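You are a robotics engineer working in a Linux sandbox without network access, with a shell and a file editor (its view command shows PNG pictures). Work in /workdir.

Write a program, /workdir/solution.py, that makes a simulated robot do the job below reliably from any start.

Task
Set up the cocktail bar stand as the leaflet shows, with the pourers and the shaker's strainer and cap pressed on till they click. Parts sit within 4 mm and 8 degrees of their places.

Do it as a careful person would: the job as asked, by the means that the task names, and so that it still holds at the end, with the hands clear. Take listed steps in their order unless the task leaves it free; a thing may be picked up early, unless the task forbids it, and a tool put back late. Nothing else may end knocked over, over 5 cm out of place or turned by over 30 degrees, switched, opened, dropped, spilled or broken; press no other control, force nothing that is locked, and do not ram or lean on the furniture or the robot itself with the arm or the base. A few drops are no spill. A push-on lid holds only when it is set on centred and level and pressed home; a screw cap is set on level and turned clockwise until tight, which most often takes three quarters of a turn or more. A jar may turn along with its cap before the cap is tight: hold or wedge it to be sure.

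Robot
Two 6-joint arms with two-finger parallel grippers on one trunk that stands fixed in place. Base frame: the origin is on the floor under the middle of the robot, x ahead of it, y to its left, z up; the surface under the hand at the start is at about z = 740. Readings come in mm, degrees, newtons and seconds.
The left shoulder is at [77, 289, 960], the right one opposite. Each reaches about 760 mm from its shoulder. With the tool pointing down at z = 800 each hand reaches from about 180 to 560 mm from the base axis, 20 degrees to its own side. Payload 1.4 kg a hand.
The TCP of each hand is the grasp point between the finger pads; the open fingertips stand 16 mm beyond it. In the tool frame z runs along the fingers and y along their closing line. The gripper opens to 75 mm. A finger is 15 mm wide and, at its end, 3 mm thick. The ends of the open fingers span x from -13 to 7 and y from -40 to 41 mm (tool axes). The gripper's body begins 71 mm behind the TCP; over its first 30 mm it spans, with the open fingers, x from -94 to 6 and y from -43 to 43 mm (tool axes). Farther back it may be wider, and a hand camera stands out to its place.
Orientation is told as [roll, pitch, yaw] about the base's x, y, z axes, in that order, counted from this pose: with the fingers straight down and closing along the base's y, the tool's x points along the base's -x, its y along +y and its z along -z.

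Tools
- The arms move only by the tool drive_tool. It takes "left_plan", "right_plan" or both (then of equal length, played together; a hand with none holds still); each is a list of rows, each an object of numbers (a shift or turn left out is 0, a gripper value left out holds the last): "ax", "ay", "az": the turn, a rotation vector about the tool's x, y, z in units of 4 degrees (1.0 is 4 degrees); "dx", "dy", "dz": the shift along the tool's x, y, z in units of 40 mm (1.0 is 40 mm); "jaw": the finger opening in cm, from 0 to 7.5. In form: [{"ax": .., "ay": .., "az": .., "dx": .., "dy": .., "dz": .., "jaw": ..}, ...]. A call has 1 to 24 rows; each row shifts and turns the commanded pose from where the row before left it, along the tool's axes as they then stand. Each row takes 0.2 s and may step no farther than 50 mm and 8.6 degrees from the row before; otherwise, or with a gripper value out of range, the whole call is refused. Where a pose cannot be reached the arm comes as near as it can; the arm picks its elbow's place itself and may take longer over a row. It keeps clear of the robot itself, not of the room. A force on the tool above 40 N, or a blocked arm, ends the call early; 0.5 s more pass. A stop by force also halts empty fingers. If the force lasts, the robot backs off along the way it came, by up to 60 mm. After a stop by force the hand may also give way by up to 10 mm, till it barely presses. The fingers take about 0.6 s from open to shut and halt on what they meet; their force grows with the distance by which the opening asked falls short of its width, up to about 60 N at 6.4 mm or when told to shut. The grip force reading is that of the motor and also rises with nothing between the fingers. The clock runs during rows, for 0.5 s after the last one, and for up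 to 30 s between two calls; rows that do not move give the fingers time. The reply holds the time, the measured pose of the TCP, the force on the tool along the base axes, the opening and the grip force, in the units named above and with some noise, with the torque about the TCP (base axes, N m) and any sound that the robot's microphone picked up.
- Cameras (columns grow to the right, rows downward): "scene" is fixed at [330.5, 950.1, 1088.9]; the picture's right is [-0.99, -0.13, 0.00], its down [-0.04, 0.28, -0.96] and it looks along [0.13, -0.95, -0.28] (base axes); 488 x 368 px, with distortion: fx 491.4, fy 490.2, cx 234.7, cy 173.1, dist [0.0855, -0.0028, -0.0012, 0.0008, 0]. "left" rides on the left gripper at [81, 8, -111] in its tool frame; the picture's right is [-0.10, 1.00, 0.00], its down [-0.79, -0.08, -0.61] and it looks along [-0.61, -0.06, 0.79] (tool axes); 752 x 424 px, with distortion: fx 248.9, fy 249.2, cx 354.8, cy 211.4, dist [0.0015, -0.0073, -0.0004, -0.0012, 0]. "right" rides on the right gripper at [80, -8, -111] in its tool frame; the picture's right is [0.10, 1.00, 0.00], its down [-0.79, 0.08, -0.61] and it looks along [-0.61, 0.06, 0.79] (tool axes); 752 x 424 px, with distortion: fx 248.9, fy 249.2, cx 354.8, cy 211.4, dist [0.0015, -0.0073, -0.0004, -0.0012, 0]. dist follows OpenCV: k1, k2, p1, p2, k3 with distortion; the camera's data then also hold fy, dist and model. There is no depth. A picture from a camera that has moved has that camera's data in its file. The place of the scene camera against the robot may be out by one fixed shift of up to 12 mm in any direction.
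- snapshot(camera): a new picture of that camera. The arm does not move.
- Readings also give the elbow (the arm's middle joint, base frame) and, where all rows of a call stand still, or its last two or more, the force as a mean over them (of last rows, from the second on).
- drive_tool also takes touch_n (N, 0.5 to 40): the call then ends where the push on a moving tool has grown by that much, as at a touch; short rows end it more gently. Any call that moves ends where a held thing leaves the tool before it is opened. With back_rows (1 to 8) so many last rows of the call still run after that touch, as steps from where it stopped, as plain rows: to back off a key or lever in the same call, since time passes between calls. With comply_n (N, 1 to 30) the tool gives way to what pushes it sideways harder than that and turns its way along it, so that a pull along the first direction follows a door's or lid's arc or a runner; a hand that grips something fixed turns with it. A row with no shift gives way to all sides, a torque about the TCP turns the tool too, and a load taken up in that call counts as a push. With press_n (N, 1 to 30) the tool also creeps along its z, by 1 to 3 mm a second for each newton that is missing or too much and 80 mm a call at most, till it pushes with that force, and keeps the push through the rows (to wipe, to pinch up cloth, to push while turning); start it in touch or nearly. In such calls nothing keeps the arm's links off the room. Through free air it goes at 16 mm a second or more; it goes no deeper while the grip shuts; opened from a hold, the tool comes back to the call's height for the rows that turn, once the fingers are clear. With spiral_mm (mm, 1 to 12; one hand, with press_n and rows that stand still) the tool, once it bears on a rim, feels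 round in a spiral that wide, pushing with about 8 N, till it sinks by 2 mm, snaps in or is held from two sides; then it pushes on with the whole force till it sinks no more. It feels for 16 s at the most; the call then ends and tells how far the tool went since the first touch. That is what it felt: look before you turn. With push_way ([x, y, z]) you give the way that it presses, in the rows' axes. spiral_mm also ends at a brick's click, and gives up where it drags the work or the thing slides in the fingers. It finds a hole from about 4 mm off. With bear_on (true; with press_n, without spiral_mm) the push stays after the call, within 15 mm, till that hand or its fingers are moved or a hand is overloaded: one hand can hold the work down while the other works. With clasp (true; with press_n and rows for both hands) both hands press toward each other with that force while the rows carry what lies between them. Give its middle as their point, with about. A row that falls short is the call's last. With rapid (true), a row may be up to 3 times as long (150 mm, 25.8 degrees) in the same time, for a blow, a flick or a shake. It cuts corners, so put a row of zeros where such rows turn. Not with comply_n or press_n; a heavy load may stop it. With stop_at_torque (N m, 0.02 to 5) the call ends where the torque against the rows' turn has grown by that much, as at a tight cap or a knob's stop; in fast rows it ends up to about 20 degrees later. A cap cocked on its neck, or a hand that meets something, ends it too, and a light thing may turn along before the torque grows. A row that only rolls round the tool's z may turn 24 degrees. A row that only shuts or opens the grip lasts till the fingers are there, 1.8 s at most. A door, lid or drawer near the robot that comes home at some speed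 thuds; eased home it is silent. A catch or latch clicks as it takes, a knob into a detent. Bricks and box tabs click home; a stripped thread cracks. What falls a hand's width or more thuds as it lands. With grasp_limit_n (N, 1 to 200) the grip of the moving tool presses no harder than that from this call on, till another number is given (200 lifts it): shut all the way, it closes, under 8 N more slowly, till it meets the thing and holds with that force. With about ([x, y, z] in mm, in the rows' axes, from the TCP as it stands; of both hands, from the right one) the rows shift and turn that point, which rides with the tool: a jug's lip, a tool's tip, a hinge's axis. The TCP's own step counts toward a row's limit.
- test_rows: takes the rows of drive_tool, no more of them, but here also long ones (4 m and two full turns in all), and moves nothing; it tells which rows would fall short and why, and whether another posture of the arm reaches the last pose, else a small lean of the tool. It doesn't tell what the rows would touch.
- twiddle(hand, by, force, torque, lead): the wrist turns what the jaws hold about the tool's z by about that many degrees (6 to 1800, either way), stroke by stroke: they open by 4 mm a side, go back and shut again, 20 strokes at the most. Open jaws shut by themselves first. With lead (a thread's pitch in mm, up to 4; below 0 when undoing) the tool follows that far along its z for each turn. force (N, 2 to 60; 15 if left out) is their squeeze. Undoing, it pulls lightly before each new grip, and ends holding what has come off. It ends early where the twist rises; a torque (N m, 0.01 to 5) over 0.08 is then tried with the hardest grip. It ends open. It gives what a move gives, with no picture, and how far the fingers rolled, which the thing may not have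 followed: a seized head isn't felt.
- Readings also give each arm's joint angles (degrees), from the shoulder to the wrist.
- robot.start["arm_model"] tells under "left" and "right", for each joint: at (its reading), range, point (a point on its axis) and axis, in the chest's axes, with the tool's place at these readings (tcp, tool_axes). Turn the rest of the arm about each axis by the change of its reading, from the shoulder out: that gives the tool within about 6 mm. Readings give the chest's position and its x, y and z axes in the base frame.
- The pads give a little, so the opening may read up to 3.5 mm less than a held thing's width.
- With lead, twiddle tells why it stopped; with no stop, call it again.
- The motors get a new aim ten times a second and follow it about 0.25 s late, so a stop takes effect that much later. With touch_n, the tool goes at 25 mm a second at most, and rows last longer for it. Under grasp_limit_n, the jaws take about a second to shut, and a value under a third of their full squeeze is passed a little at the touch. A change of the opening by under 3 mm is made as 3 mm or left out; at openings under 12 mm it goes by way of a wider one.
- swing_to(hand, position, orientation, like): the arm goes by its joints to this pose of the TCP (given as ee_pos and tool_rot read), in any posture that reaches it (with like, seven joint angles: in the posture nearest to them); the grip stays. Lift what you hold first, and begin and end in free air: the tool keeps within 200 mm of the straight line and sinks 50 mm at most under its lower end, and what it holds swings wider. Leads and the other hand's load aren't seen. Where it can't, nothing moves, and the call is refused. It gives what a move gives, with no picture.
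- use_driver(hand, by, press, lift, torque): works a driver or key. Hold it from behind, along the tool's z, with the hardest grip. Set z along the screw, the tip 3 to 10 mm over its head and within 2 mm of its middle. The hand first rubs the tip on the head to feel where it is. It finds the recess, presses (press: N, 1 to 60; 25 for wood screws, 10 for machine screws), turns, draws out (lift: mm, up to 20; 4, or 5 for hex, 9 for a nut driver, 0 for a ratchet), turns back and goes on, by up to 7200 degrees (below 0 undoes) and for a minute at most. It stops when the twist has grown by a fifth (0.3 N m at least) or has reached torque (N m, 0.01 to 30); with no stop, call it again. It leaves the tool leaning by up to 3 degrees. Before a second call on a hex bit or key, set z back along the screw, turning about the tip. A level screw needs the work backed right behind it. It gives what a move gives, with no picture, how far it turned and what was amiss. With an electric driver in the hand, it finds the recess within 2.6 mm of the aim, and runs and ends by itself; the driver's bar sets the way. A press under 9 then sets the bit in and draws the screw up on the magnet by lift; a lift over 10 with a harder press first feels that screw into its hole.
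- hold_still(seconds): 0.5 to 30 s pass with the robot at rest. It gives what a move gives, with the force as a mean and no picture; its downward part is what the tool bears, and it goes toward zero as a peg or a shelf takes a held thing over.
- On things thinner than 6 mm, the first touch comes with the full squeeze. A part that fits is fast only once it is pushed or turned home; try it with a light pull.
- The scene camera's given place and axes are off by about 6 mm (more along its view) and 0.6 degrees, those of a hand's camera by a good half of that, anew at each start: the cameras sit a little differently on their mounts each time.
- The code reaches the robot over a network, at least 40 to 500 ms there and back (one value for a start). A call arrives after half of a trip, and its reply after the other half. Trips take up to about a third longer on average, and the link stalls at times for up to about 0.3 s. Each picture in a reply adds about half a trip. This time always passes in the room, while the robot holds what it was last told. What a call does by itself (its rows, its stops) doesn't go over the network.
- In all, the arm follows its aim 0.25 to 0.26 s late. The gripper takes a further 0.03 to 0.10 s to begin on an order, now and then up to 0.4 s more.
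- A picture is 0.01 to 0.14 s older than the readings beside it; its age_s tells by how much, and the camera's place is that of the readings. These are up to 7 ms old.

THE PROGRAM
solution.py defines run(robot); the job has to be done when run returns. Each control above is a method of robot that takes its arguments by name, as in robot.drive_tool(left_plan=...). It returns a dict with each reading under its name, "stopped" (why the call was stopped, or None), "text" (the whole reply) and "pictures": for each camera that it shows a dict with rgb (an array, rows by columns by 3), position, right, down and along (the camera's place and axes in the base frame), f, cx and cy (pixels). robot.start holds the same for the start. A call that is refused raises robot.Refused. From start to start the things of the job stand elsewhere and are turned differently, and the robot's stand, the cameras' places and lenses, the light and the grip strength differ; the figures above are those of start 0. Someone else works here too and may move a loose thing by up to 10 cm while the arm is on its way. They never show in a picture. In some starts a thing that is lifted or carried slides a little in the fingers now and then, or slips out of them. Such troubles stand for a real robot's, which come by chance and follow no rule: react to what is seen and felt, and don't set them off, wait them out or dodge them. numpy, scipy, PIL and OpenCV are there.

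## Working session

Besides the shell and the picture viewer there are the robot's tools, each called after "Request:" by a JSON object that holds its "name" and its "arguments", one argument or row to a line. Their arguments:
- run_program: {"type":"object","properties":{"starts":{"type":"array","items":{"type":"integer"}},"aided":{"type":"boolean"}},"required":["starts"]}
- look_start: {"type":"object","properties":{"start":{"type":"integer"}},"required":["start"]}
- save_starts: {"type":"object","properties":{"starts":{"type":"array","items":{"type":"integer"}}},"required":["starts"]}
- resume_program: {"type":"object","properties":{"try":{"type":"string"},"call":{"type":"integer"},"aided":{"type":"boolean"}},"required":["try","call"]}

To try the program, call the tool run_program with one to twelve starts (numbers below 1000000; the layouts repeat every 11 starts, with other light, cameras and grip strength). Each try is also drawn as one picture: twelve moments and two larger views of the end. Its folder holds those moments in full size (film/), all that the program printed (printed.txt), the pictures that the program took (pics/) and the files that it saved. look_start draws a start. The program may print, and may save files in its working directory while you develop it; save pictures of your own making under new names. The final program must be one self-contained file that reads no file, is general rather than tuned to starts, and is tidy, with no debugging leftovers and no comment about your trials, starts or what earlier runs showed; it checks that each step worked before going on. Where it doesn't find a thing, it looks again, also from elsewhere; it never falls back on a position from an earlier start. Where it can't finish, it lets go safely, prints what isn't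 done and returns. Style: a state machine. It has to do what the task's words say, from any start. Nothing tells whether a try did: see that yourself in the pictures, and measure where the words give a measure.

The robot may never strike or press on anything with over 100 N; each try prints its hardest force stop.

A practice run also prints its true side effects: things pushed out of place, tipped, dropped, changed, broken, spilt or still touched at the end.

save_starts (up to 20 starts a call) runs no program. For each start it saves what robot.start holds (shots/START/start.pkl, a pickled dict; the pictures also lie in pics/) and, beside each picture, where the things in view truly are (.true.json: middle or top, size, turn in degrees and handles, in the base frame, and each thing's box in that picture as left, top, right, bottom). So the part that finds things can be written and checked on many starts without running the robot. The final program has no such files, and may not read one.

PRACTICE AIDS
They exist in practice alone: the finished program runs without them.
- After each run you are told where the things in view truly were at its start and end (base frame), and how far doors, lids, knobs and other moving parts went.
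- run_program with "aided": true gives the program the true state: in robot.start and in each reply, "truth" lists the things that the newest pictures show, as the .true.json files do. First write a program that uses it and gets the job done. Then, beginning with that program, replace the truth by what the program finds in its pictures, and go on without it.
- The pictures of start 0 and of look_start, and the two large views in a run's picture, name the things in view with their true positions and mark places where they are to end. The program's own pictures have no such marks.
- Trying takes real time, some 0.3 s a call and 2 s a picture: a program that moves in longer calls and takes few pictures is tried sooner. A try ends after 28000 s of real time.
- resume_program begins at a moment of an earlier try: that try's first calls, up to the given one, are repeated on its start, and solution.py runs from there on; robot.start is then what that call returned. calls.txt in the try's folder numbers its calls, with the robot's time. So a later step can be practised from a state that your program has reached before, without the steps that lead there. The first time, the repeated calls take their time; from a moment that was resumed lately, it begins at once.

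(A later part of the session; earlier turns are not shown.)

```bash
cd /workdir/dev; cat src/l_machine.py
```

```text
# ---------------------------------------------------------------- the state machine

class Job:
    """Each state is a method that does one thing, checks it, and names the next state."""

    PATIENCE = 9
    LABEL_TOLERANCE = np.radians(4)
    AIMS_OFF = (0, 0, 1, -1, 0, 2, -2, 1, -1, 0, 3, -3)

    def __init__(self, robot):
        self.world = World(robot)
        self.setbacks, self.twists = dict.fromkeys([None, *STEPS], 0), dict.fromkeys(STEPS, 0)
        self.step = self.part = self.route = self.arm = self.grip = self.axes = self.spot = self.place = None
        self.after_grasp, self.in_hand, self.attempts, self.clicks = None, False, 0, {}
        self.to_fetch, self.doubted, self.askew, self.reviews = [], [], [], 0
        self.early = self.misjudged = self.disturbed = False

    # ------------------------------------------------------------ deciding what to do

    def survey(self):
        self.world.survey(min(20 * self.setbacks[None], 40))
        self.to_fetch = [part for part in self.world.parts if walled_in(self.world, part)]
        return self.choose

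    def is_done(self, step):
        part = self.world.seated(step.name)
        return part is not None and part.done

    def can_try(self, step):
        return self.setbacks[step.name] < self.PATIENCE and (step.base is None or self.is_done(STEPS[step.base]))

    def choose(self):
        self.early = bool(self.to_fetch)
        for parts, state in ((self.to_fetch, self.plan_fetch), (self.doubted, self.make_sure), (self.askew, self.plan_straighten)):
            if parts:
                self.part = parts.pop()
                self.step = next(step for step in STEPS.values() if step.kind is self.part.kind and self.part.seat in (None, step.name))
                return state
        self.part, self.step = None, next((step for step in STEPS.values() if not self.is_done(step) and self.can_try(step)), None)
        if self.step is None:
            return self.review if self.disturbed and self.reviews < 4 else self.finish
        if self.world.lost:
            return self.search
        self.part = self.world.seated(self.step.name)
        return self.plan if self.part is None else self.plan_press if self.step.base else self.check_label

    def search(self):
        self.world.search(*self.world.lost.pop())
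        return self.choose

    def plan(self):
        world, step = self.world, self.step
        parts = [part for part in world.parts if part.kind is step.kind and not part.seat]
        if not parts:
            world.lost.append((step.kind, None))
            self.setbacks[step.name] += 2
            raise Trouble('the part was not found')
        if step.kind.shape is BOTTLE:
            parts[0].body = sight_label(world, parts[0])
        plans = []
        for staged in (False, True):
            for part in parts:
                if not staged or min(plan[0] for plan in plans) > 16:
                    route = routes(world, step, part, staged)
                    plans.append((*route.first_pick(present_spot(part), self.noise()), route, part))
        cost, self.arm, self.grip, spin, self.route, self.part = min(plans, key=lambda plan: plan[0])
        say(step.name, 'cost', round(cost, 1), self.arm.side, 'axis', self.grip.held.axis, 'at', self.part.body.middle)  #dbg
        return self.start_grasp(cost, spin, self.lift)

    def any_route(self):
        route = routes(self.world, self.step, self.part, True)
        return route.stop_short() if self.early else route

    def plan_fetch(self):
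        """Bring a part out from behind the stand while the stand is still bare."""
        self.route = self.any_route()
        cost, self.arm, self.grip, spin = self.route.first_pick(present_spot(self.part), 0)
        say('fetch', self.part.kind.name, 'cost', round(cost, 1), self.arm.side, 'axis', self.grip.held.axis, 'at', self.part.body.middle)  #dbg
        return self.start_grasp(cost, spin, self.lift)

    def noise(self):
        """After a setback, chance has a say in the plan, so that a way that failed is not simply repeated."""
        return 1.5 * self.setbacks[self.step.name]

    def plan_in_seat(self, goal, after_grasp):
        """Choose a grip on a seated part that also suits it as the body `goal`."""
        self.route = Route(self.world.arms, SEATED_GRIPS[goal.shape], [Spot(goal)], self.world.obstacles(self.part))
        cost, self.arm, self.grip, spin = self.route.first_pick(Spot(self.part.body), self.noise())
        say('  regrip cost', round(cost, 1), self.arm.side, 'axis', self.grip.held.axis)  #dbg
        return self.start_grasp(cost, spin, after_grasp)

    def plan_press(self):
        self.part.done = self.world.clicks() > self.clicks[self.step.name]
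        return self.choose if self.part.done else self.plan_in_seat(self.part.body, self.press)

    def plan_straighten(self):
        self.place = Body(self.part.kind.shape, seat_of(self.world, self.step).body.foot, UP, self.part.body.front)
        return self.plan_in_seat(self.place, self.twist)

    def start_grasp(self, cost, spin, after_grasp):
        if not np.isfinite(cost):
            raise Trouble('no arm can take the part')
        self.axes, self.after_grasp, self.spot = self.grip.poses(self.part.body, spin)[1], after_grasp, None
        return self.approach

    # ------------------------------------------------------------ picking up

    def approach(self):
        world, part = self.world, self.part
        tcp, axes = nearest_pose(self.grip, part.body, self.axes)
        world.travel(self.arm, tcp + hover_height(part.body, self.grip, axes) * UP, axes, jaw=self.grip.opening)
        view = self.arm.look()
        body = spot_check(world, part, view, 9 + self.setbacks[self.step.name])
        if body is None and in_sight(view, part.body.edges(view.eye)[0], world.solids(part)).mean() > .3:
            raise Trouble('the part is not where it was')
        part.body = body or part.body
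        return self.grasp

    def grasp(self):
        arm, grip, body = self.arm, self.grip, self.part.body
        tcp, axes = nearest_pose(grip, body, self.axes)
        self.disturbed = True
        arm.slide(tcp + (hover_height(body, grip, axes) - 12) * UP, axes, 4)
        arm.line_up(tcp, axes, PADS, 3, (1.2, 1.2, 2.5, .025, .025, .04), 5, 6)
        arm.sink(PADS, (tcp + axes @ PADS)[2])
        say('  at grip', *perr(arm, tcp, axes, PADS))  #dbg
        arm.set_jaw(0)
        say('  closed', arm.opening, round(grip.width, 1))  #dbg
        if not max(grip.width - 6, grip.width / 2 - 1.5) < arm.opening < grip.width + 4:
            raise Trouble('the fingers did not close on the part')
        held = body.seen_from(*arm.pose)
        off_centre = held.middle[1] if abs(held.axis[1]) > .9 else held.at((PADS - held.foot) @ held.axis)[1]
        self.grip, self.in_hand = grip.holding(held.moved(shift=[0, -off_centre, 0])), True
        return self.after_grasp

    def look_in_hand(self, hanging):
        view = self.arm.look()
        if self.step.entry is not PIN:
            held = refit_held(self.world, self.part, self.grip.held, view, hanging * (1.15 if self.misjudged else 1.5))
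            say('   held', held.foot - self.grip.held.foot, ang(held.axes @ self.grip.held.axes.T), truth(self.part.kind, held.carried(*self.arm.pose)))  #dbg
            keep(view, ('held_' if hanging else 'try_') + self.part.kind.name, held=held, was=self.grip.held, mount=self.arm.calibration.mount[self.arm.side])  #dbg
            self.grip = self.grip.holding(held)
        return view

    def lift(self):
        self.arm.lift(present_spot(self.part).rise + 5, 5)
        self.look_in_hand(True)
        return self.carry

    # ------------------------------------------------------------ putting in

    def go_over(self, cost, spot, spin):
        say('  put cost', round(cost, 1), spot.body.foot, spot.body.axis)  #dbg
        if not np.isfinite(cost):
            raise Trouble('there is no spot for the part in this grip')
        self.spot, self.attempts, self.misjudged, self.clicks[self.step.name] = spot, 0, False, self.world.clicks()
        tcp, self.axes = self.grip.poses(spot.body, spin)
        self.world.travel(self.arm, tcp + spot.rise * UP, self.axes, self.part, self.grip.held)
        return self.set_down if not spot.depth else self.sight_tip if self.step.entry is PIN else self.insert

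    def carry(self):
        return self.go_over(*self.route.next_put(self.arm, self.grip, self.noise()))

    def put_away(self):
        """Free the hand on the table. A part that can't stand is set on its foot only if it can't be laid down."""
        spots = table_spots(self.world, self.part, True, True)
        costs = np.array([stance_costs(self.arm, self.grip, spot, self.world.obstacles(self.part))
                          + 30 * (spot.body.lies == spot.body.shape.stands) for spot in spots])
        spot, spin = np.unravel_index(costs.argmin(), costs.shape)
        return self.go_over(costs[spot, spin], spots[spot], SPINS[spin])

    def level_part(self):
        """Turn the tool so that the part, as it now sits in it, is upright, if the arm reaches that."""
        tcp, axes = nearest_pose(self.grip, self.spot.body, self.axes)
        if joint_room(self.arm.joints_for(tcp + [0 * UP, self.spot.rise * UP], np.array([axes] * 2))).min() > 1:
            self.axes = axes

    def along(self):
        """The level direction in which the camera looks, and so tells least."""
        return unit(np.cross(UP, self.axes[:, 1]))

    def sight_place(self, hanging):
        view = self.look_in_hand(hanging)
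        off = self.AIMS_OFF[self.attempts] * self.step.entry.stride * self.along()
        self.place = find_place(self.world, self.part, self.spot, self.grip.held, view).moved(shift=off)
        self.level_part()

    def mouth(self):
        return self.place.at(self.spot.depth)

    def sunk(self):
        """How far the foot is below the socket's mouth."""
        return self.mouth()[2] - self.arm.place_of(self.grip.held.foot)[2]

    def lengthen(self, amount):
        """The part stands out of the fingers by that much more than was thought."""
        self.grip = self.grip.holding(self.grip.held.moved(shift=-amount * self.grip.held.axis))

    def entry_way(self):
        """The way to draw the foot, a new one for each try. A tall part is drawn across, since it would swing between the pads."""
        arm, held, along = self.arm, self.grip.held, self.along()
        tall = (PADS - held.foot) @ held.axis > 60
        first, second = (np.cross(UP, along), along) if tall else (along, np.cross(UP, along))

        def ease(way):
            tcp, axes, _ = self.step.entry.path(held, self.axes, self.mouth(), way)
            joints = arm.joints_for(tcp, axes)
            gaps, _ = clearance(self.world.obstacles(self.part), arm.side, joints, tcp, axes, self.grip.balls)
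            return min(joint_room(joints).min(), 6, np.nan_to_num(gaps.min()))

        ways = sorted(((ease(way) + 4 * liked, way) for liked, way in ((1, first), (1, -first), (0, second), (0, -second))
                       if ease(way) > .5), key=lambda choice: -choice[0])
        if not ways:
            raise OutOfReach('there is no room to work the part in')
        return ways[self.attempts % min(len(ways), 2 + self.attempts // 4)][1]

    def insert(self):
        arm, entry = self.arm, self.step.entry
        self.sight_place(True)
        held, way = self.grip.held, self.entry_way()
        tcp, axes, forces = entry.path(held, self.axes, self.mouth(), way)
        start = tcp[0] + held.shape.profile[0, 1] * np.sin(entry.tilt) * UP
        arm.slide(start + 10 * UP, axes[0], 4, pivot=held.foot)
        left = arm.line_up(start, axes[0], held.foot, 4, (1., 1., 2.5, .03, .03, .05), 6)
        arm.sink(held.foot, self.mouth()[2] - 4.5)
        touch = self.sunk()
        say('  touch', round(left, 1), 'way', round(way @ self.along()), (arm.place_of(held.foot) - self.mouth()) @ np.column_stack([way, np.cross(UP, way), UP]))  #dbg
        if touch < -4.5:
            return self.withdraw
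        arm.trace(arm.joints_for(tcp - touch * UP, axes), free=False, load=arm.loading(forces, held.foot))
        self.sight_place(False)
        say('    foot', (arm.place_of(self.grip.held.foot) - self.mouth()) @ np.column_stack([way, np.cross(UP, way), UP]), arm.reply[arm.side + '_contact_force'])  #dbg
        return self.lower if self.sunk() > max(3, min(touch, 4) + 2.2) else self.withdraw

    def sight_tip(self):
        """A pin's tip shows best high over the stand's front edge, where the steel mirrors the light table."""
        world, arm, held, views = self.world, self.arm, self.grip.held, []
        for tcp in tip_stations(world, arm, self.part, held, self.axes):
            with contextlib.suppress(OutOfReach):
                world.travel(arm, tcp, self.axes, self.part, held)
                views.append(arm.look())
        if views:
            self.grip = self.grip.holding(refit_tip(arm, held, views))
            seen = self.grip.held  #dbg
            say('  tip', len(views), seen.foot - held.foot, truth(self.part.kind, seen.carried(*arm.pose)), 'mine', seen.carried(*arm.pose).axis * 57.3)  #dbg
            for view in views: keep(view, 'tip_' + self.part.kind.name, held=seen, was=held, mount=arm.calibration.mount[arm.side])  #dbg
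        self.level_part()
        world.travel(arm, self.spot.body.foot + self.spot.rise * UP - self.axes @ self.grip.held.foot, self.axes, self.part, self.grip.held)
        return self.peck

    def peck(self):
        """Aim the tip at the hole along the shoulder's arc, and dip it in."""
        arm, foot = self.arm, self.grip.held.foot
        for tries in (0, 10, 6, 6):
            self.sight_place(True)
            before = arm.read
            left = arm.line_up(self.mouth() - self.axes @ foot, self.axes, foot, 5, (.6, .6, 2.5, .05, .05, .2), tries)
            if tries and left < 1.3 and np.abs(arm.read - before).max() < .01:
                break
        arm.sink(foot, self.mouth()[2] - 8, 5)
        say('  peck', round(left, 1), (arm.place_of(foot) - self.mouth()) @ np.column_stack([self.along(), self.axes[:, 1], UP]))  #dbg
        return self.lower if self.sunk() > 6 else self.withdraw

    def withdraw(self):
        """Back off for another try. Where the foot came to rest tells how far it stands out of the fingers."""
        self.attempts += 1
        sunk = self.sunk()
        self.misjudged = not -5 < sunk < self.spot.depth + 4
        self.lengthen(.8 * np.clip(-.5 - sunk, -3, 5))
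        self.arm.relax()
        self.arm.lift(14 + max(sunk, 0), 4)
        if self.attempts >= (len(self.AIMS_OFF) if self.step.entry is PIN else 7):
            raise Trouble('the part does not go in')
        return self.sight_tip if self.step.entry is PIN else self.insert

    def lower(self):
        arm, held = self.arm, self.grip.held
        tcp = self.place.foot - self.axes @ held.foot
        arm.trace(arm.line(tcp - 3 * UP, self.axes, 2, held.foot), free=False, load=arm.loading(-self.step.entry.push * UP, held.foot))
        self.sight_place(False)
        say('    foot', arm.place_of(self.grip.held.foot) - self.mouth(), arm.reply[arm.side + '_contact_force'])  #dbg
        off = norm((arm.place_of(self.grip.held.foot) - self.mouth())[:2])
        if off > 9 or not self.step.entry.enough * self.spot.depth < self.sunk() < self.spot.depth + 7:
            return self.withdraw
        self.take_spot()
        return self.release

    def take_spot(self):
        """The part that was held is now in the socket."""
        self.part.body = Body(self.part.kind.shape, self.spot.body.foot, UP, self.grip.held.carried(*self.arm.pose).front)
        if self.spot is self.route.spots[0]:
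            self.part.seat = self.step.name
            self.part.done = self.step.base is None and self.part.kind.shape is not BOTTLE

    def press(self):
        arm, part, step = self.arm, self.part, self.step
        load, part.body = arm.loading(-UP, self.grip.held.foot), seat_of(self.world, step).body
        if part.kind.shape is POURER:
            self.world.seated(step.base).done = False
        for force in range(8, 33, 4):
            arm.drive([arm.read + arm.trail[:, 0] + share * force * load for share in (.92, 1, 1)])
            say('  press', force, arm.place_of(self.grip.held.foot) - part.body.foot, round(arm.reply[arm.side + '_contact_force'][2]))  #dbg
            if self.world.clicks() > self.clicks[step.name]:
                part.done = True
                return self.release
        raise Trouble('the part did not click')

    def set_down(self):
        arm = self.arm
        self.look_in_hand(True)
        self.level_part()
        tcp = self.spot.body.foot - self.axes @ self.grip.held.foot
        arm.slide(tcp + 5 * UP, self.axes, 3, free=False)
        arm.sink(PADS, (tcp + self.axes @ PADS)[2] - 4, 3)
        body = self.grip.held.carried(*arm.pose)
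        self.part.body = Body(body.shape, self.spot.body.foot + (body.middle - self.spot.body.middle) * [1, 1, 0], self.spot.body.axis, body.front)
        say('  set down', body.foot - self.spot.body.foot, body.axis)  #dbg
        return self.release

    def release(self):
        arm = self.arm
        arm.relax()
        self.in_hand = False
        arm.set_jaw(self.grip.opening)
        arm.lift(hover_height(self.part.body, self.grip, arm.pose[1]), 6)
        return self.inspect

    # ------------------------------------------------------------ checking

    def inspect(self):
        body = spot_check(self.world, self.part, self.arm.look(), 7)
        if body is None:
            return self.make_sure
        if not self.part.seat:
            self.part.body = body
        return self.choose

    def make_sure(self):
        """Look at a part in doubt from three sides, and give it up for lost if it isn't there."""
        world, part = self.world, self.part
        views = world.look_closely(part.kind, part.body)
        if len(views) < 2:
            return self.choose
        if part.seat:
            world.follow_stand(views)
        score, body = confirm(views, part.kind, part.body, world.solids(part))
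        say('  make sure', round(score, 2), body.middle - part.body.middle, truth(part.kind, body))  #dbg
        if not score or norm(body.middle - part.body.middle) > (16 if part.seat else 24):
            world.lose(part)
            self.part = None
            raise Trouble('the part is lost')
        if not part.seat or self.step.base and not part.done:
            part.body = body
        return self.choose

    def check_label(self):
        part = self.part
        seen = sight_label(self.world, part)
        part.body = Body(BOTTLE, seat_of(self.world, self.step).body.foot, UP, seen.front)
        error = wrap(self.world.stand.yaw - np.arctan2(*-seen.front[1::-1]))
        say('  label error', np.degrees(error).round(1), truth(part.kind, seen), 'stand', np.degrees(self.world.calibration.state[2]).round(1))  #dbg
        part.done = abs(error) < self.LABEL_TOLERANCE
        if part.done:
            return self.choose
        self.twists[self.step.name] += 1
        if self.twists[self.step.name] > 15:
            raise Trouble('the label does not come to the front')
        self.place = part.body.moved(turn(np.clip(error, -.7, .7) * UP), 0, part.body.foot)
        return self.plan_in_seat(self.place, self.twist)

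    def twist(self):
        """Turn a seated part to face as `place` does. It is raised a little, which also frees one that is wedged askew."""
        arm, foot = self.arm, self.grip.held.foot
        tcp, axes = self.grip.poses(Body(self.part.kind.shape, arm.place_of(foot), UP, self.place.front), np.eye(3))
        self.part.body = self.place
        arm.slide(tcp + 3 * UP, axes, 4, free=False, pivot=foot)
        arm.settle(tcp + 2 * UP, axes, PADS, (2, 2, 2.5, .04, .04, .015), 4)
        return self.release

    def review(self):
        """Look the whole stand over for parts that are missing or askew. The first time, each label is checked again."""
        world, parts = self.world, [part for part in self.world.parts if part.seat]
        self.reviews, self.disturbed = self.reviews + 1, False
        views = parts and world.look_at(np.array([part.body.at(part.kind.heights[-1]) for part in parts]), 5, distances=(190, 270), height=110)
        if not views:
            return self.finish
        world.follow_stand(views)
        squared = [view for view in views if square_up(world, view)]
        for part in parts:
            step = STEPS[part.seat]
            part.body = Body(part.kind.shape, seat_of(world, step).body.foot, UP, part.body.front)
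            score, body = confirm(squared, part.kind, part.body, world.solids(part))
            say('  review', part.seat, round(score, 2), body.middle - part.body.middle, truth(part.kind, part.body))  #dbg
            if not score and not step.base:
                self.doubted.append(part)
            elif step.entry is WELL and norm((body.middle - part.body.middle)[:2]) > 4:
                self.askew.append(part)
            part.done &= self.reviews > 1 or part.kind.shape is not BOTTLE
        return self.choose

    # ------------------------------------------------------------ mending and ending

    def note(self, trouble):
        name = self.step and self.step.name
        print(f'{name or "the stand"}: {trouble}')
        self.setbacks[name] += 1
        if self.setbacks[name] > self.PATIENCE + 6:
            return self.report
        if self.step:
            return self.recover
        return self.choose if self.world.parts else self.survey

    def recover(self):
        arm, part = self.arm, self.part
        if part is None:
            return self.choose
        if self.in_hand:
            return self.release if part.seat else self.try_again if arm.opening > self.grip.width / 2 else self.after_slip
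        if arm is self.world.active:
            self.back_off()
        return self.make_sure

    def back_off(self):
        arm, body = self.arm, self.part.body
        arm.relax()
        arm.set_jaw(max(arm.opening, self.grip.opening))
        arm.lift(min(body.at(body.shape.length)[2] + 50 - arm.pose[0][2], 70), 6)

    def try_again(self):
        """The part is still in the hand: try anew, every other time by way of the table."""
        arm, setbacks = self.arm, self.setbacks[self.step.name]
        arm.relax()
        if setbacks > self.PATIENCE + 3:
            arm.sink(self.grip.held.foot, TABLE, 8)
            self.part.body = self.grip.held.carried(*arm.pose)
            return self.release
        arm.lift(min(TABLE + 150 - arm.place_of(self.grip.held.foot)[2], 35), 5)
        self.look_in_hand(True)
        self.route = self.any_route()
        return self.carry if setbacks % 2 and self.can_try(self.step) else self.put_away

    def after_slip(self):
        """The part has left the hand. Right over a socket it may have fallen in."""
        part, spot = self.part, self.spot
        part.body, self.in_hand = self.grip.held.carried(*self.arm.pose), False
        fell_in = spot and spot.depth and spot.body.shape is part.kind.shape and norm((part.body.foot - spot.body.foot)[:2]) < 12
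        if fell_in:
            self.take_spot()
        else:
            self.world.lose(part)
        self.back_off()
        return self.make_sure if fell_in else self.choose

    def finish(self):
        self.world.park()
        return self.report

    def report(self):
        undone = [name for name, step in STEPS.items() if not self.is_done(step)]
        print('Not done: ' + ', '.join(undone) if undone else 'The stand is set up.')


def run(robot):
    job = Job(robot)
    state = job.survey
    while state:
        try:
            state = state()
        except (Trouble, robot.Refused, ValueError, IndexError, cv2.error) as trouble:
            state = job.note(trouble)
```

```bash
cd /workdir/dev; cat src/f_move.py src/g_room.py src/h_plan.py
```

```text
# ---------------------------------------------------------------- driving an arm

class Trouble(Exception):
    """A step went wrong in a way that a fresh look and a new try may mend."""


class OutOfReach(Trouble):
    """The arm cannot get there."""


class Arm:
    """One arm, driven by its joints: `aim` is what the motors are told, `read` is where they have got to."""

    STIFFNESS = np.array([80., 80., 80., 10., 10., 10.])
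    SLIP = np.radians([.08, .15, .2, .15, .1, .1])

    def __init__(self, robot, side, calibration):
        self.robot, self.side, self.calibration = robot, side, calibration
        self.clicks = 0
        self.take(robot.start)
        self.aim = self.read
        # Each joint trails its aim by a bias, plus its friction in the way it last moved. Both are learnt.
        self.trail = np.radians([(0, .3), (-.3, 1.3), (-.2, .5), (0, .7), (0, .7), (0, .5)])
        self.trail_doubt = np.radians([.1, .4, .25, .25, .2, .2])[:, None, None] ** 2 * np.eye(2)

    def listen(self, reply):
        self.clicks += any(sound in str(reply.get('heard')) for sound in ('snap', 'click'))
        return reply

    def take(self, reply):
        self.reply, self.opening = self.listen(reply), reply[f'{self.side}_width']
        azimuth, shoulder, _, elbow, pitch, swing, roll = np.radians(reply[f'{self.side}_joint angles'])
        mirror = -SIGN[self.side]
        self.read = np.array([mirror * azimuth, shoulder, elbow, pitch, mirror * (np.pi / 2 - swing), mirror * roll])
        self.sharpen(reply[f'{self.side}_ee_pos'], read_axes(reply[f'{self.side}_tool_rot']), np.zeros(3), .0005)

    def sharpen(self, place, axes, point, doubt):
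        """Readings are rounded; the told place of a point of the tool, with the tool's axes, sharpens the joints'."""
        noise = np.array([.04] * 3 + [.0005] * 3)
        tcp, now, _ = forward(self.side, self.read)
        misfit = np.r_[place - tcp - now @ point, turn_of(axes @ now.T)] / noise
        slope = self.jacobian(point) / noise[:, None]
        self.read = self.read + np.linalg.solve(slope.T @ slope + np.eye(6) / doubt ** 2, slope.T @ misfit)

    def tool(self, read):
        return self.calibration.tool(self.side, self.calibration.flexed(self.side, read))

    def joints_for(self, tcp, axes):
        return self.calibration.joints_for(self.side, tcp, axes)

    @property
    def pose(self):
        return self.calibration.tool(self.side, self.calibration.flexed(self.side, self.read, self.aim - self.read))

    def look(self):
        picture = self.listen(self.robot.snapshot(camera=self.side))['pictures'][self.side]
        place, axes = self.calibration.told_mount[self.side]
        self.sharpen(picture['position'], picture_axes(picture) @ axes.T, place, .001)
        view = View(picture, self.side, self.calibration.flexed(self.side, self.read, self.aim - self.read), self.opening)
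        self.calibration.pose_view(view)
        view.mask_hand(*self.calibration.mount[self.side])
        view.learn_wood()
        return view

    def rest(self):
        """Make the present reading the aim, which also makes the aim known after a call that ended early."""
        tcp, axes, _ = forward(self.side, self.read)
        self.aim = self.read
        self.take(self.robot.swing_to(hand=self.side, position=tcp.tolist(), like=self.reply[f'{self.side}_joint angles'],
                                      orientation=Rotation.from_matrix(axes @ FINGERS_DOWN).as_euler('xyz', True).tolist()))

    def paced(self, path, step):
        """The path cut into rows of at most `step` mm, and of as much turn as suits that."""
        tcp, axes, _ = forward(self.side, path)
        lengths = np.maximum(norm(np.diff(tcp, axis=0)), 330 * norm(turn_of(axes[:-1].transpose(0, 2, 1) @ axes[1:])))
        along = np.r_[0, np.cumsum(lengths + 1e-6)]
        marks = np.linspace(0, along[-1], int(along[-1] / step) + 2)[1:]
        return np.column_stack([np.interp(marks, along, joint) for joint in path.T])

    def drive(self, aims, jaw=None, **options):
        """Play one row for each aim. The fingers close to `jaw` at the start, or open to it at the end."""
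        opens = int(jaw is not None and jaw > self.opening + 2)
        if opens and len(aims) > 1:
            aims = [*aims, aims[-1]]
        aims = np.vstack([self.paced(np.array(pair), 44) for pair in zip([self.aim, *aims], aims)])
        tcp, axes, _ = forward(self.side, np.vstack([self.aim, aims]))
        back = axes[:-1].transpose(0, 2, 1)
        steps = np.c_[apply(back, np.diff(tcp, axis=0)) / 40, np.degrees(turn_of(back @ axes[1:])) / 4]
        rows = [dict(zip(('dx', 'dy', 'dz', 'ax', 'ay', 'az'), step)) for step in steps.tolist()]
        if jaw is not None:
            rows[-opens]['jaw'] = float(np.clip(jaw, 0, 75)) / 10
        for first in range(0, len(rows), 24):
            self.take(self.robot.drive_tool(**{f'{self.side}_plan': rows[first:first + 24]}, **options))
            why = self.reply['stopped']
            if why or any('reach' in key for key in self.reply):
                self.rest()
                raise Trouble(why) if why else OutOfReach(f'the {self.side} arm fell short')
        self.aim = aims[-1]

    def relax(self):
        """Stop pushing on whatever the tool touches."""
        self.drive([self.read + self.trail[:, 0]])

    def place_of(self, point):
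        tcp, axes = self.pose
        return tcp + axes @ point

    def set_jaw(self, opening, **options):
        self.drive([self.aim], opening, **options)

    def with_friction(self, path):
        """The aims that make the joints follow `path`, and the way in which each joint moved last."""
        bias, friction = self.trail.T
        way, aims = np.clip((self.aim - self.read - bias) / friction, -1, 1), []
        for before, now in zip([self.read, *path], path):
            way = np.clip(way + (now - before) / .002, -1, 1)
            aims.append(now + bias + way * friction)
        return aims, way

    def learn_friction(self, way, moved):
        for k in np.flatnonzero(moved & (np.abs(way) == 1)):
            row, doubt = np.array([1., way[k]]), self.trail_doubt[k] + np.diag([.001, .0005]) ** 2
            gain = doubt @ row / (row @ doubt @ row + .005 ** 2)
            self.trail[k] += gain * np.clip(self.aim[k] - self.read[k] - row @ self.trail[k], -.012, .012)
            self.trail_doubt[k] = doubt - np.outer(gain, row @ doubt)
        self.trail[:, 1] = self.trail[:, 1].clip(.003, .045)

    def follow(self, corners, step, jaw=None, free=True):
        """Go by the joints through the corners, easing into each. `free` says that nothing will be touched."""
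        path, before = [], self.read
        for start, end in zip([self.read, *corners], corners):
            rows = self.paced(start + np.linspace(0, 1, 20)[:, None] * (end - start), step)
            path += [*rows[:-1], end + .25 * (np.vstack([start, rows])[-2] - end), end]
        self.trace(np.array(path), jaw, free)

    def loading(self, force, point):
        """How far the aims must lie beyond the joints for `point` of the tool to push with `force`."""
        return force @ self.jacobian(point)[:3] / 1000 / self.STIFFNESS

    def trace(self, path, jaw=None, free=True, load=0.):
        if not joint_room(path).min() > min(-1, joint_room(self.read) - 1):
            raise OutOfReach(f'a move is out of the {self.side} arm\'s reach')
        aims, way = self.with_friction(path)
        aims = np.array(aims) + load
        before = np.vstack([self.read, path])[max(len(path) - 4, 0)]
        self.drive(aims, jaw)
        if free:
            self.learn_friction(way, way * (self.read - before) > .01)

    def line(self, tcp, axes, step, pivot=np.zeros(3)):
        """Readings along a straight move of `pivot`, a point in the tool's frame."""
        start, start_axes = self.tool(self.read)
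        rotation = turn_of(axes @ start_axes.T)
        first, last = start + start_axes @ pivot, tcp + axes @ pivot
        share = np.linspace(0, 1, int(max(norm(last - first), 200 * norm(rotation)) / step) + 2)[1:, None]
        axes = turn(share * rotation) @ start_axes
        return self.joints_for(first + share * (last - first) - axes @ pivot, axes)

    def slide(self, tcp, axes, step, free=True, pivot=np.zeros(3)):
        self.trace(self.line(tcp, axes, step, pivot), free=free)

    def lift(self, height, step=8):
        """Go straight up, as far as the arm reaches."""
        tcp, axes = self.tool(self.read)
        path = self.line(tcp + max(height, 1) * UP, axes, step)
        path = path[np.minimum.accumulate(joint_room(path)) > -1]
        if len(path):
            with contextlib.suppress(OutOfReach):
                self.trace(path, free=False)

    def dip(self, point, depth):
        """Lower a point of the tool by the shoulder alone, so that no other joint slips."""
        bias, friction = self.trail[1]
        start = max(self.aim[1], self.read[1] + bias + .6 * friction)
        aims = np.tile(self.aim, (7, 1))
        aims[:, 1] = np.linspace(start, max(start, self.read[1] + bias + friction) - depth / self.jacobian(point)[2, 1], len(aims))
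        self.drive(aims)

    def sink(self, point, level, stride=4.):
        """Lower a point of the tool to a level, or until it rests on something."""
        stalls, height = 0, self.place_of(point)[2]
        while stalls < 2 and height > level + .8:
            depth, before = min(height - level, stride), height
            self.dip(point, depth)
            height = self.place_of(point)[2]
            stalls = stalls + 1 if before - height < .3 * depth else 0

    def line_up(self, tcp, axes, point, height, within, tries, step=2):
        """Bring `point` of the tool to where a dip by `height` takes it to its place in this pose. Gives what settle gives."""
        fall = self.jacobian(point)[:3, 1]
        tcp = tcp + height * fall / fall[2]
        if norm(tcp + axes @ point - self.place_of(point)) > 4:
            self.slide(tcp, axes, step, free=False, pivot=point)
        return self.settle(tcp, axes, point, within, tries, fall)

    def jacobian(self, point):
        """How a point of the tool shifts (mm) and the tool turns with each joint."""
        tcp, axes, _ = forward(self.side, self.read + 1e-5 * np.eye(7, 6))
        place = tcp + axes @ point
        return np.c_[place[:6] - place[6], turn_of(axes[:6] @ axes[6].T)].T / 1e-5

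    def settle(self, tcp, axes, point, within, tries, fall=-UP):
        """Nudge the joints until `point` of the tool is where this pose has it. Gives what is left, in tolerances.

        Sideways errors count as they will be once the point has gone on along `fall` to its proper height.
        """
        weights, (bias, friction) = np.eye(6), self.trail.T
        weights[:2, 2] = -fall[:2] / fall[2]
        weights /= np.array(within)[:, None]
        for count in range(tries + 1):
            now, now_axes = self.pose
            error = weights @ np.r_[tcp + axes @ point - now - now_axes @ point, turn_of(axes @ now_axes.T)]
            blocked = (np.abs(self.aim - self.read - bias) > friction + .03).any()
            if norm(error) < 1 or count == tries or blocked:
                return norm(error)
            slope = weights @ self.jacobian(point)
            # Few joints should move, since each one that does may slip too far.
            choices = []
            for moving in np.mgrid[(slice(2),) * 6].reshape(6, -1).T[1:]:
                used = slope * moving
                change = np.linalg.solve(used.T @ used + np.eye(6) / .03 ** 2, used.T @ error)
                choices.append((norm(error - used @ change) ** 2 + ((used * self.SLIP) ** 2).sum(), change))
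            change = min(choices, key=lambda choice: choice[0])[1]
            way, lag = np.sign(change), self.aim - self.read - bias
            push = np.maximum(way * lag, .85 * friction) + np.maximum(.8 * np.abs(change), .6 * self.SLIP)
            self.drive([self.read + bias + np.where(way, way * push, .8 * lag)])


# ---------------------------------------------------------------- keeping clear

# The robot's own body, with the margin that the robot keeps from it.
PLATFORM = Board((400, 862, 92), {}).put(-28, 0, 0, floor=777)
ARM_POSTS = [Body(Shape([(0, 65), (290, 65)]), arm_base(side) - 105 * UP) for side in SIGN]
FAR = 40.


def clearance(solids, side, joints, tcp, axes, balls):
    """For each pose, the least distance (up to FAR) from the hand's balls to the solids, and to the table."""
    links = forward(side, joints)[2][:, 1:]
    centres = np.concatenate([tcp[:, None] + balls[:, :3] @ axes.transpose(0, 2, 1), links], 1)
    radii = np.r_[balls[:, 3], 48, 42]
    gaps = np.full(len(tcp), FAR)
    for solid in solids:
        pose, ball = np.nonzero(((centres - solid.middle) ** 2).sum(-1) < (solid.reach + FAR + radii) ** 2)
        np.minimum.at(gaps, pose, solid.distance(centres[pose, ball]) - radii[ball])
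    return gaps, (centres[..., 2] - radii).min(1) - TABLE


def find_path(arm, goal, solids, balls, held=None):
    """Corners of a joint path that keeps clear, with a margin that grows away from its ends."""
    if not joint_room(goal) > -1:
        raise OutOfReach(f'a place is out of the {arm.side} arm\'s reach')
    ends = np.array([arm.read, goal])
    end_tcp, end_axes = arm.tool(ends)
    end_gaps, end_heights = clearance(solids, arm.side, ends, end_tcp, end_axes, balls)
    cruise = np.clip(end_heights.min() - 5, 115, 165)

    def cost(paths):
        share = np.linspace(0, 1, 36 // (paths.shape[1] - 1) + 1)[1:, None]
        joints = (paths[:, :-1, None] * (1 - share) + paths[:, 1:, None] * share).reshape(-1, 6)
        tcp, axes = arm.tool(joints)
        gaps, heights = clearance(solids, arm.side, joints, tcp, axes, balls)
        away = tcp[:, None] - end_tcp
        short = ((end_gaps - 1 + .25 * norm(away)).min(1).clip(None, 30) - gaps).clip(0)
        # Away from its ends a path also clears a part that may have been moved since it was seen.
        short += .4 * ((end_heights - 2 + .8 * norm(away[..., :2])).min(1).clip(None, cruise) - heights).clip(0)
        if held is not None:
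            short += 100 * ((end_axes @ held.axis)[:, 2].min() - .1 - (axes @ held.axis)[:, 2]).clip(0)
        short = short.reshape(len(paths), -1)
        return short.max(1) + short.mean(1), norm(np.diff(paths, axis=1) * [1, 1, 1, .5, .5, .3]).sum(1)

    best, (least, _) = ends, cost(ends[None])
    least = least[0]
    mean, spread = np.array([[0, 0, 60., 0]] * 2), np.array([[40, 40, 50, .15]] * 2)
    for _ in range(6):
        if least < 1:
            break
        offsets = mean + spread * RNG.normal(size=(50, 2, 4))
        axes = turn((offsets[..., 3:] * end_axes[:, :, 1]).reshape(-1, 3)).reshape(-1, 2, 3, 3) @ end_axes
        corners = arm.joints_for(end_tcp + offsets[..., :3], axes)
        good = joint_room(corners).min(1) > 2
        if not good.any():
            mean, spread = .7 * mean, 1.2 * spread
            continue
        paths = np.array([[ends[0], *pair, ends[1]] for pair in corners[good]])
        short, length = cost(paths)
        order = np.argsort(short + length)
        if short[order[0]] < least:
            best, least = paths[order[0]], short[order[0]]
        mean = offsets[good][order[:5]].mean(0)
    if least > 12:
        raise OutOfReach(f'no clear way for the {arm.side} arm')
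    return best[1:]


# ---------------------------------------------------------------- choosing how to hold a part

SPINS = turn(np.radians(np.arange(0, 360, 10))[:, None] * UP)


class Grip:
    """A way to hold a part: the part in the tool's frame, its width between the pads, and a penalty."""

    def __init__(self, held, width, penalty, spare=9.):
        self.held, self.width, self.penalty = held, width, penalty
        self.opening = min(width + 2 * spare, 75)
        self.balls = hand_balls(self.opening, width)

    def holding(self, held):
        """The same grip, with the part as it has come to sit in it."""
        return Grip(held, self.width, 0., (self.opening - self.width) / 2)

    def poses(self, body, spins=SPINS):
        """The tool's poses that hold `body` so, for each spin about the body's axis."""
        axes = body.axes @ spins @ self.held.axes.T
        return body.foot - axes @ self.held.foot, axes


def side_grip(shape, height, lean, penalty, pad=(-3., 0., 7.), spare=9.):
    """The pads on the part's sides at `height`, the fingers leaning by `lean` degrees from its axis."""
    down = np.array([np.sin(np.radians(lean)), 0, np.cos(np.radians(lean))])
    width = 2 * shape.radius_at(height + np.arange(-8, 9)).max()
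    return Grip(Body(shape, pad + height * down, -down, np.cross([0, 1, 0], down)), width, penalty, spare)


def end_grip(shape, sign, penalty):
    """The pads on the two ends of a short part."""
    axis = np.array([0., sign, 0.])
    return Grip(Body(shape, [0, 0, 10.5] - axis * shape.length / 2, axis, (1, 0, 0)), shape.length, penalty)


class Spot:
    """Where a part is or may be put. In a socket it sinks by `depth`; `rim` is the socket's body, if it has one."""

    def __init__(self, body, depth=0, rim=None):
        self.body, self.depth, self.rim = body, depth, rim
        self.rise = depth + 19 if depth else 14


def hover_height(body, grip, axes):
    """How far the open hand must rise from its grip to be above the part."""
    top = (body.at([0, body.shape.length])[:, 2] + body.shape.radius * norm(body.axis[:2])).max()
    return np.maximum(top - (body.foot - axes @ grip.held.foot)[..., 2] + 28, 30)


def awkwardness(arm, tcp, axes, rise, balls, solids):
    """For each tool pose, how awkward it is to come down to it from `rise` higher; infinite where the arm can't."""
    tcp, axes = tcp + np.array([0, .35, 1])[:, None, None] * rise * UP, np.array([axes] * 3)
    joints = arm.joints_for(tcp, axes)
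    room = joint_room(joints).min(0)
    good = (room > -.3) & (axes[0, :, 2, 2] < -.15)
    costs = np.full(len(good), np.inf)
    if good.any():
        gap, height = clearance(solids, arm.side, joints[:, good].reshape(-1, 6), tcp[:, good].reshape(-1, 3),
                                axes[:, good].reshape(-1, 3, 3), balls)
        gap, height = gap.reshape(3, -1).min(0), height.reshape(3, -1).min(0)
        posture = (joints[0, good, 4] / 1.) ** 2 + (joints[0, good, 5] / 1.8) ** 2 + 30 * axes[0, good, 2, 1] ** 2
        tightness = 14 / gap.clip(2) + 4 * (2 - gap).clip(0) + 2 * (2 - height).clip(0) + 6 * (-height).clip(0)
        stretch = 12 / room[good].clip(1.5) + 6 * (1.5 - room[good]).clip(0)
        costs[good] = np.where((gap > -6) & (height > -3.5), stretch + tightness + posture, np.inf)
    return costs


def stance_costs(arm, grip, spot, solids):
    """For each spin, the cost of taking or leaving a part at a spot."""
    tcp, axes = grip.poses(spot.body)
    rise = np.maximum(hover_height(spot.body, grip, axes), spot.rise)[:, None]
    costs = awkwardness(arm, tcp, axes, rise, grip.balls, solids) + grip.penalty / 2
    good = np.isfinite(costs)
    if good.any():
        # The spot should be in the camera's sight; a socket is best seen from the front.
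        if spot.depth:
            marks = spot.body.at(spot.depth + 3) + (spot.body.shape.profile[0, 1] + 3) * heading(np.arange(4) * np.pi / 2)
        else:
            marks = spot.body.at(np.array([.4, .9]) * spot.body.shape.length) + 6 * UP
        eyes = tcp[good] + (spot.rise if spot.depth else rise[good]) * UP + axes[good] @ arm.calibration.mount[arm.side][0]
        hidden = hidden_by(solids, np.repeat(eyes, len(marks), axis=0), np.tile(marks, (len(eyes), 1)))
        costs[good] += 8 * hidden.reshape(len(eyes), -1).mean(1)
        costs[good] += (2 - 2 * unit((eyes - spot.body.foot)[:, :2]) @ spot.body.front[:2]) * (spot.depth > 0)
    return costs


def fingertip_grips(arm, body, solids):
    """A grip at any slant on the collar of a lying pourer, for fetching it out of a tight corner."""
    collar, balls = body.at(17.5), hand_balls(37, 20)

    def costs(axes, depth):
        skew = np.degrees(np.arcsin(np.abs(axes[..., 1] @ body.axis).clip(0, 1)))
        penalty = 3 + (skew / 14) ** 2 + (depth - 10.5) ** 2 / 2 + 1000 * (skew > 50)
        return awkwardness(arm, collar - depth[:, None] * axes[..., 2], axes, 40, balls, solids) + penalty, penalty, skew

    axes = turn(RNG.normal(0, .3, (6000, 1)) * heading(RNG.uniform(0, 7, 6000))) @ tool_axes(
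        np.arctan2(*(collar - arm_base(arm.side))[1::-1]) + RNG.uniform(-2.2, 2.2, 6000), RNG.uniform(-.3, .9, 6000))
    depth = RNG.uniform(10.5, 13, 6000)
    for spread in (.08, .04, .02):
        best = np.argsort(costs(axes, depth)[0])[:8]
        axes = np.vstack([axes[best], turn(RNG.normal(0, spread, (400, 3))) @ np.repeat(axes[best], 50, axis=0)])
        depth = np.r_[depth[best], np.repeat(depth[best], 50) + RNG.normal(0, .4, 400)].clip(10, 13)
    cost, penalty, skew = costs(axes, depth)
    return [Grip(body.seen_from(collar - depth[k] * axes[k, :, 2], axes[k]), 20 + .15 * skew[k], 2 * penalty[k], 8.5 - .075 * skew[k])
            for k in np.argsort(cost)[:1] if cost[k] < 1000]


class Route:
    """The cheapest chain of picks and puts that gets a part to its seat, by way of spare spots if need be."""

    STEP = 8.

    def __init__(self, arms, grips, spots, solids):
        """The first spot is the seat. A bottle that doesn't face as the seat's body does has to be turned there."""
        self.ways = [(arm, grip) for arm in arms for grip in grips]
        self.spots, self.solids = spots, solids
        self.costs = np.array([self.table(spot) for spot in spots])
        turns = np.arange(len(SPINS))
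        self.plus, self.minus = (turns[:, None] + turns) % len(turns), (turns[:, None] - turns) % len(turns)
        # to_go[spot, k]: the cost from a part at that spot with its front at spin k; in_hand[way, k] likewise.
        self.to_go = np.full((len(spots), len(turns)), np.inf)
        self.to_go[0] = (spots[0].body.shape is BOTTLE) * (turns > 0) * (12 + 2 * np.minimum(turns, len(turns) - turns))
        for _ in range(4):
            self.in_hand = self.onward()
            self.to_go[1:] = self.STEP + (self.costs[1:, :, None] + self.in_hand[:, self.minus]).min((1, 3))

    def stop_short(self):
        """Go only as far as a spare spot for now."""
        self.to_go[0] = np.inf
        self.in_hand = self.onward()
        return self

    def onward(self):
        return (self.costs[:, :, None] + self.to_go[:, None, self.plus]).min((0, 3))

    def table(self, spot):
        return np.array([stance_costs(arm, grip, spot, self.solids) for arm, grip in self.ways])

    def first_pick(self, spot, noise):
        """Cost, arm, grip and spin for taking the part where it is."""
        costs = self.table(spot) + self.in_hand[:, self.minus[0]]
        way, spin = np.unravel_index((costs + noise * RNG.random(costs.shape)).argmin(), costs.shape)
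        return costs[way, spin], *self.ways[way], SPINS[spin]

    def next_put(self, arm, grip, noise):
        """Cost, spot and spin for a part that is held by `grip`, whose front is the part's."""
        costs = np.array([stance_costs(arm, grip, spot, self.solids) for spot in self.spots]) + self.to_go
        spot, spin = np.unravel_index((costs + noise * RNG.random(costs.shape)).argmin(), costs.shape)
        return costs[spot, spin], self.spots[spot], SPINS[spin]
```

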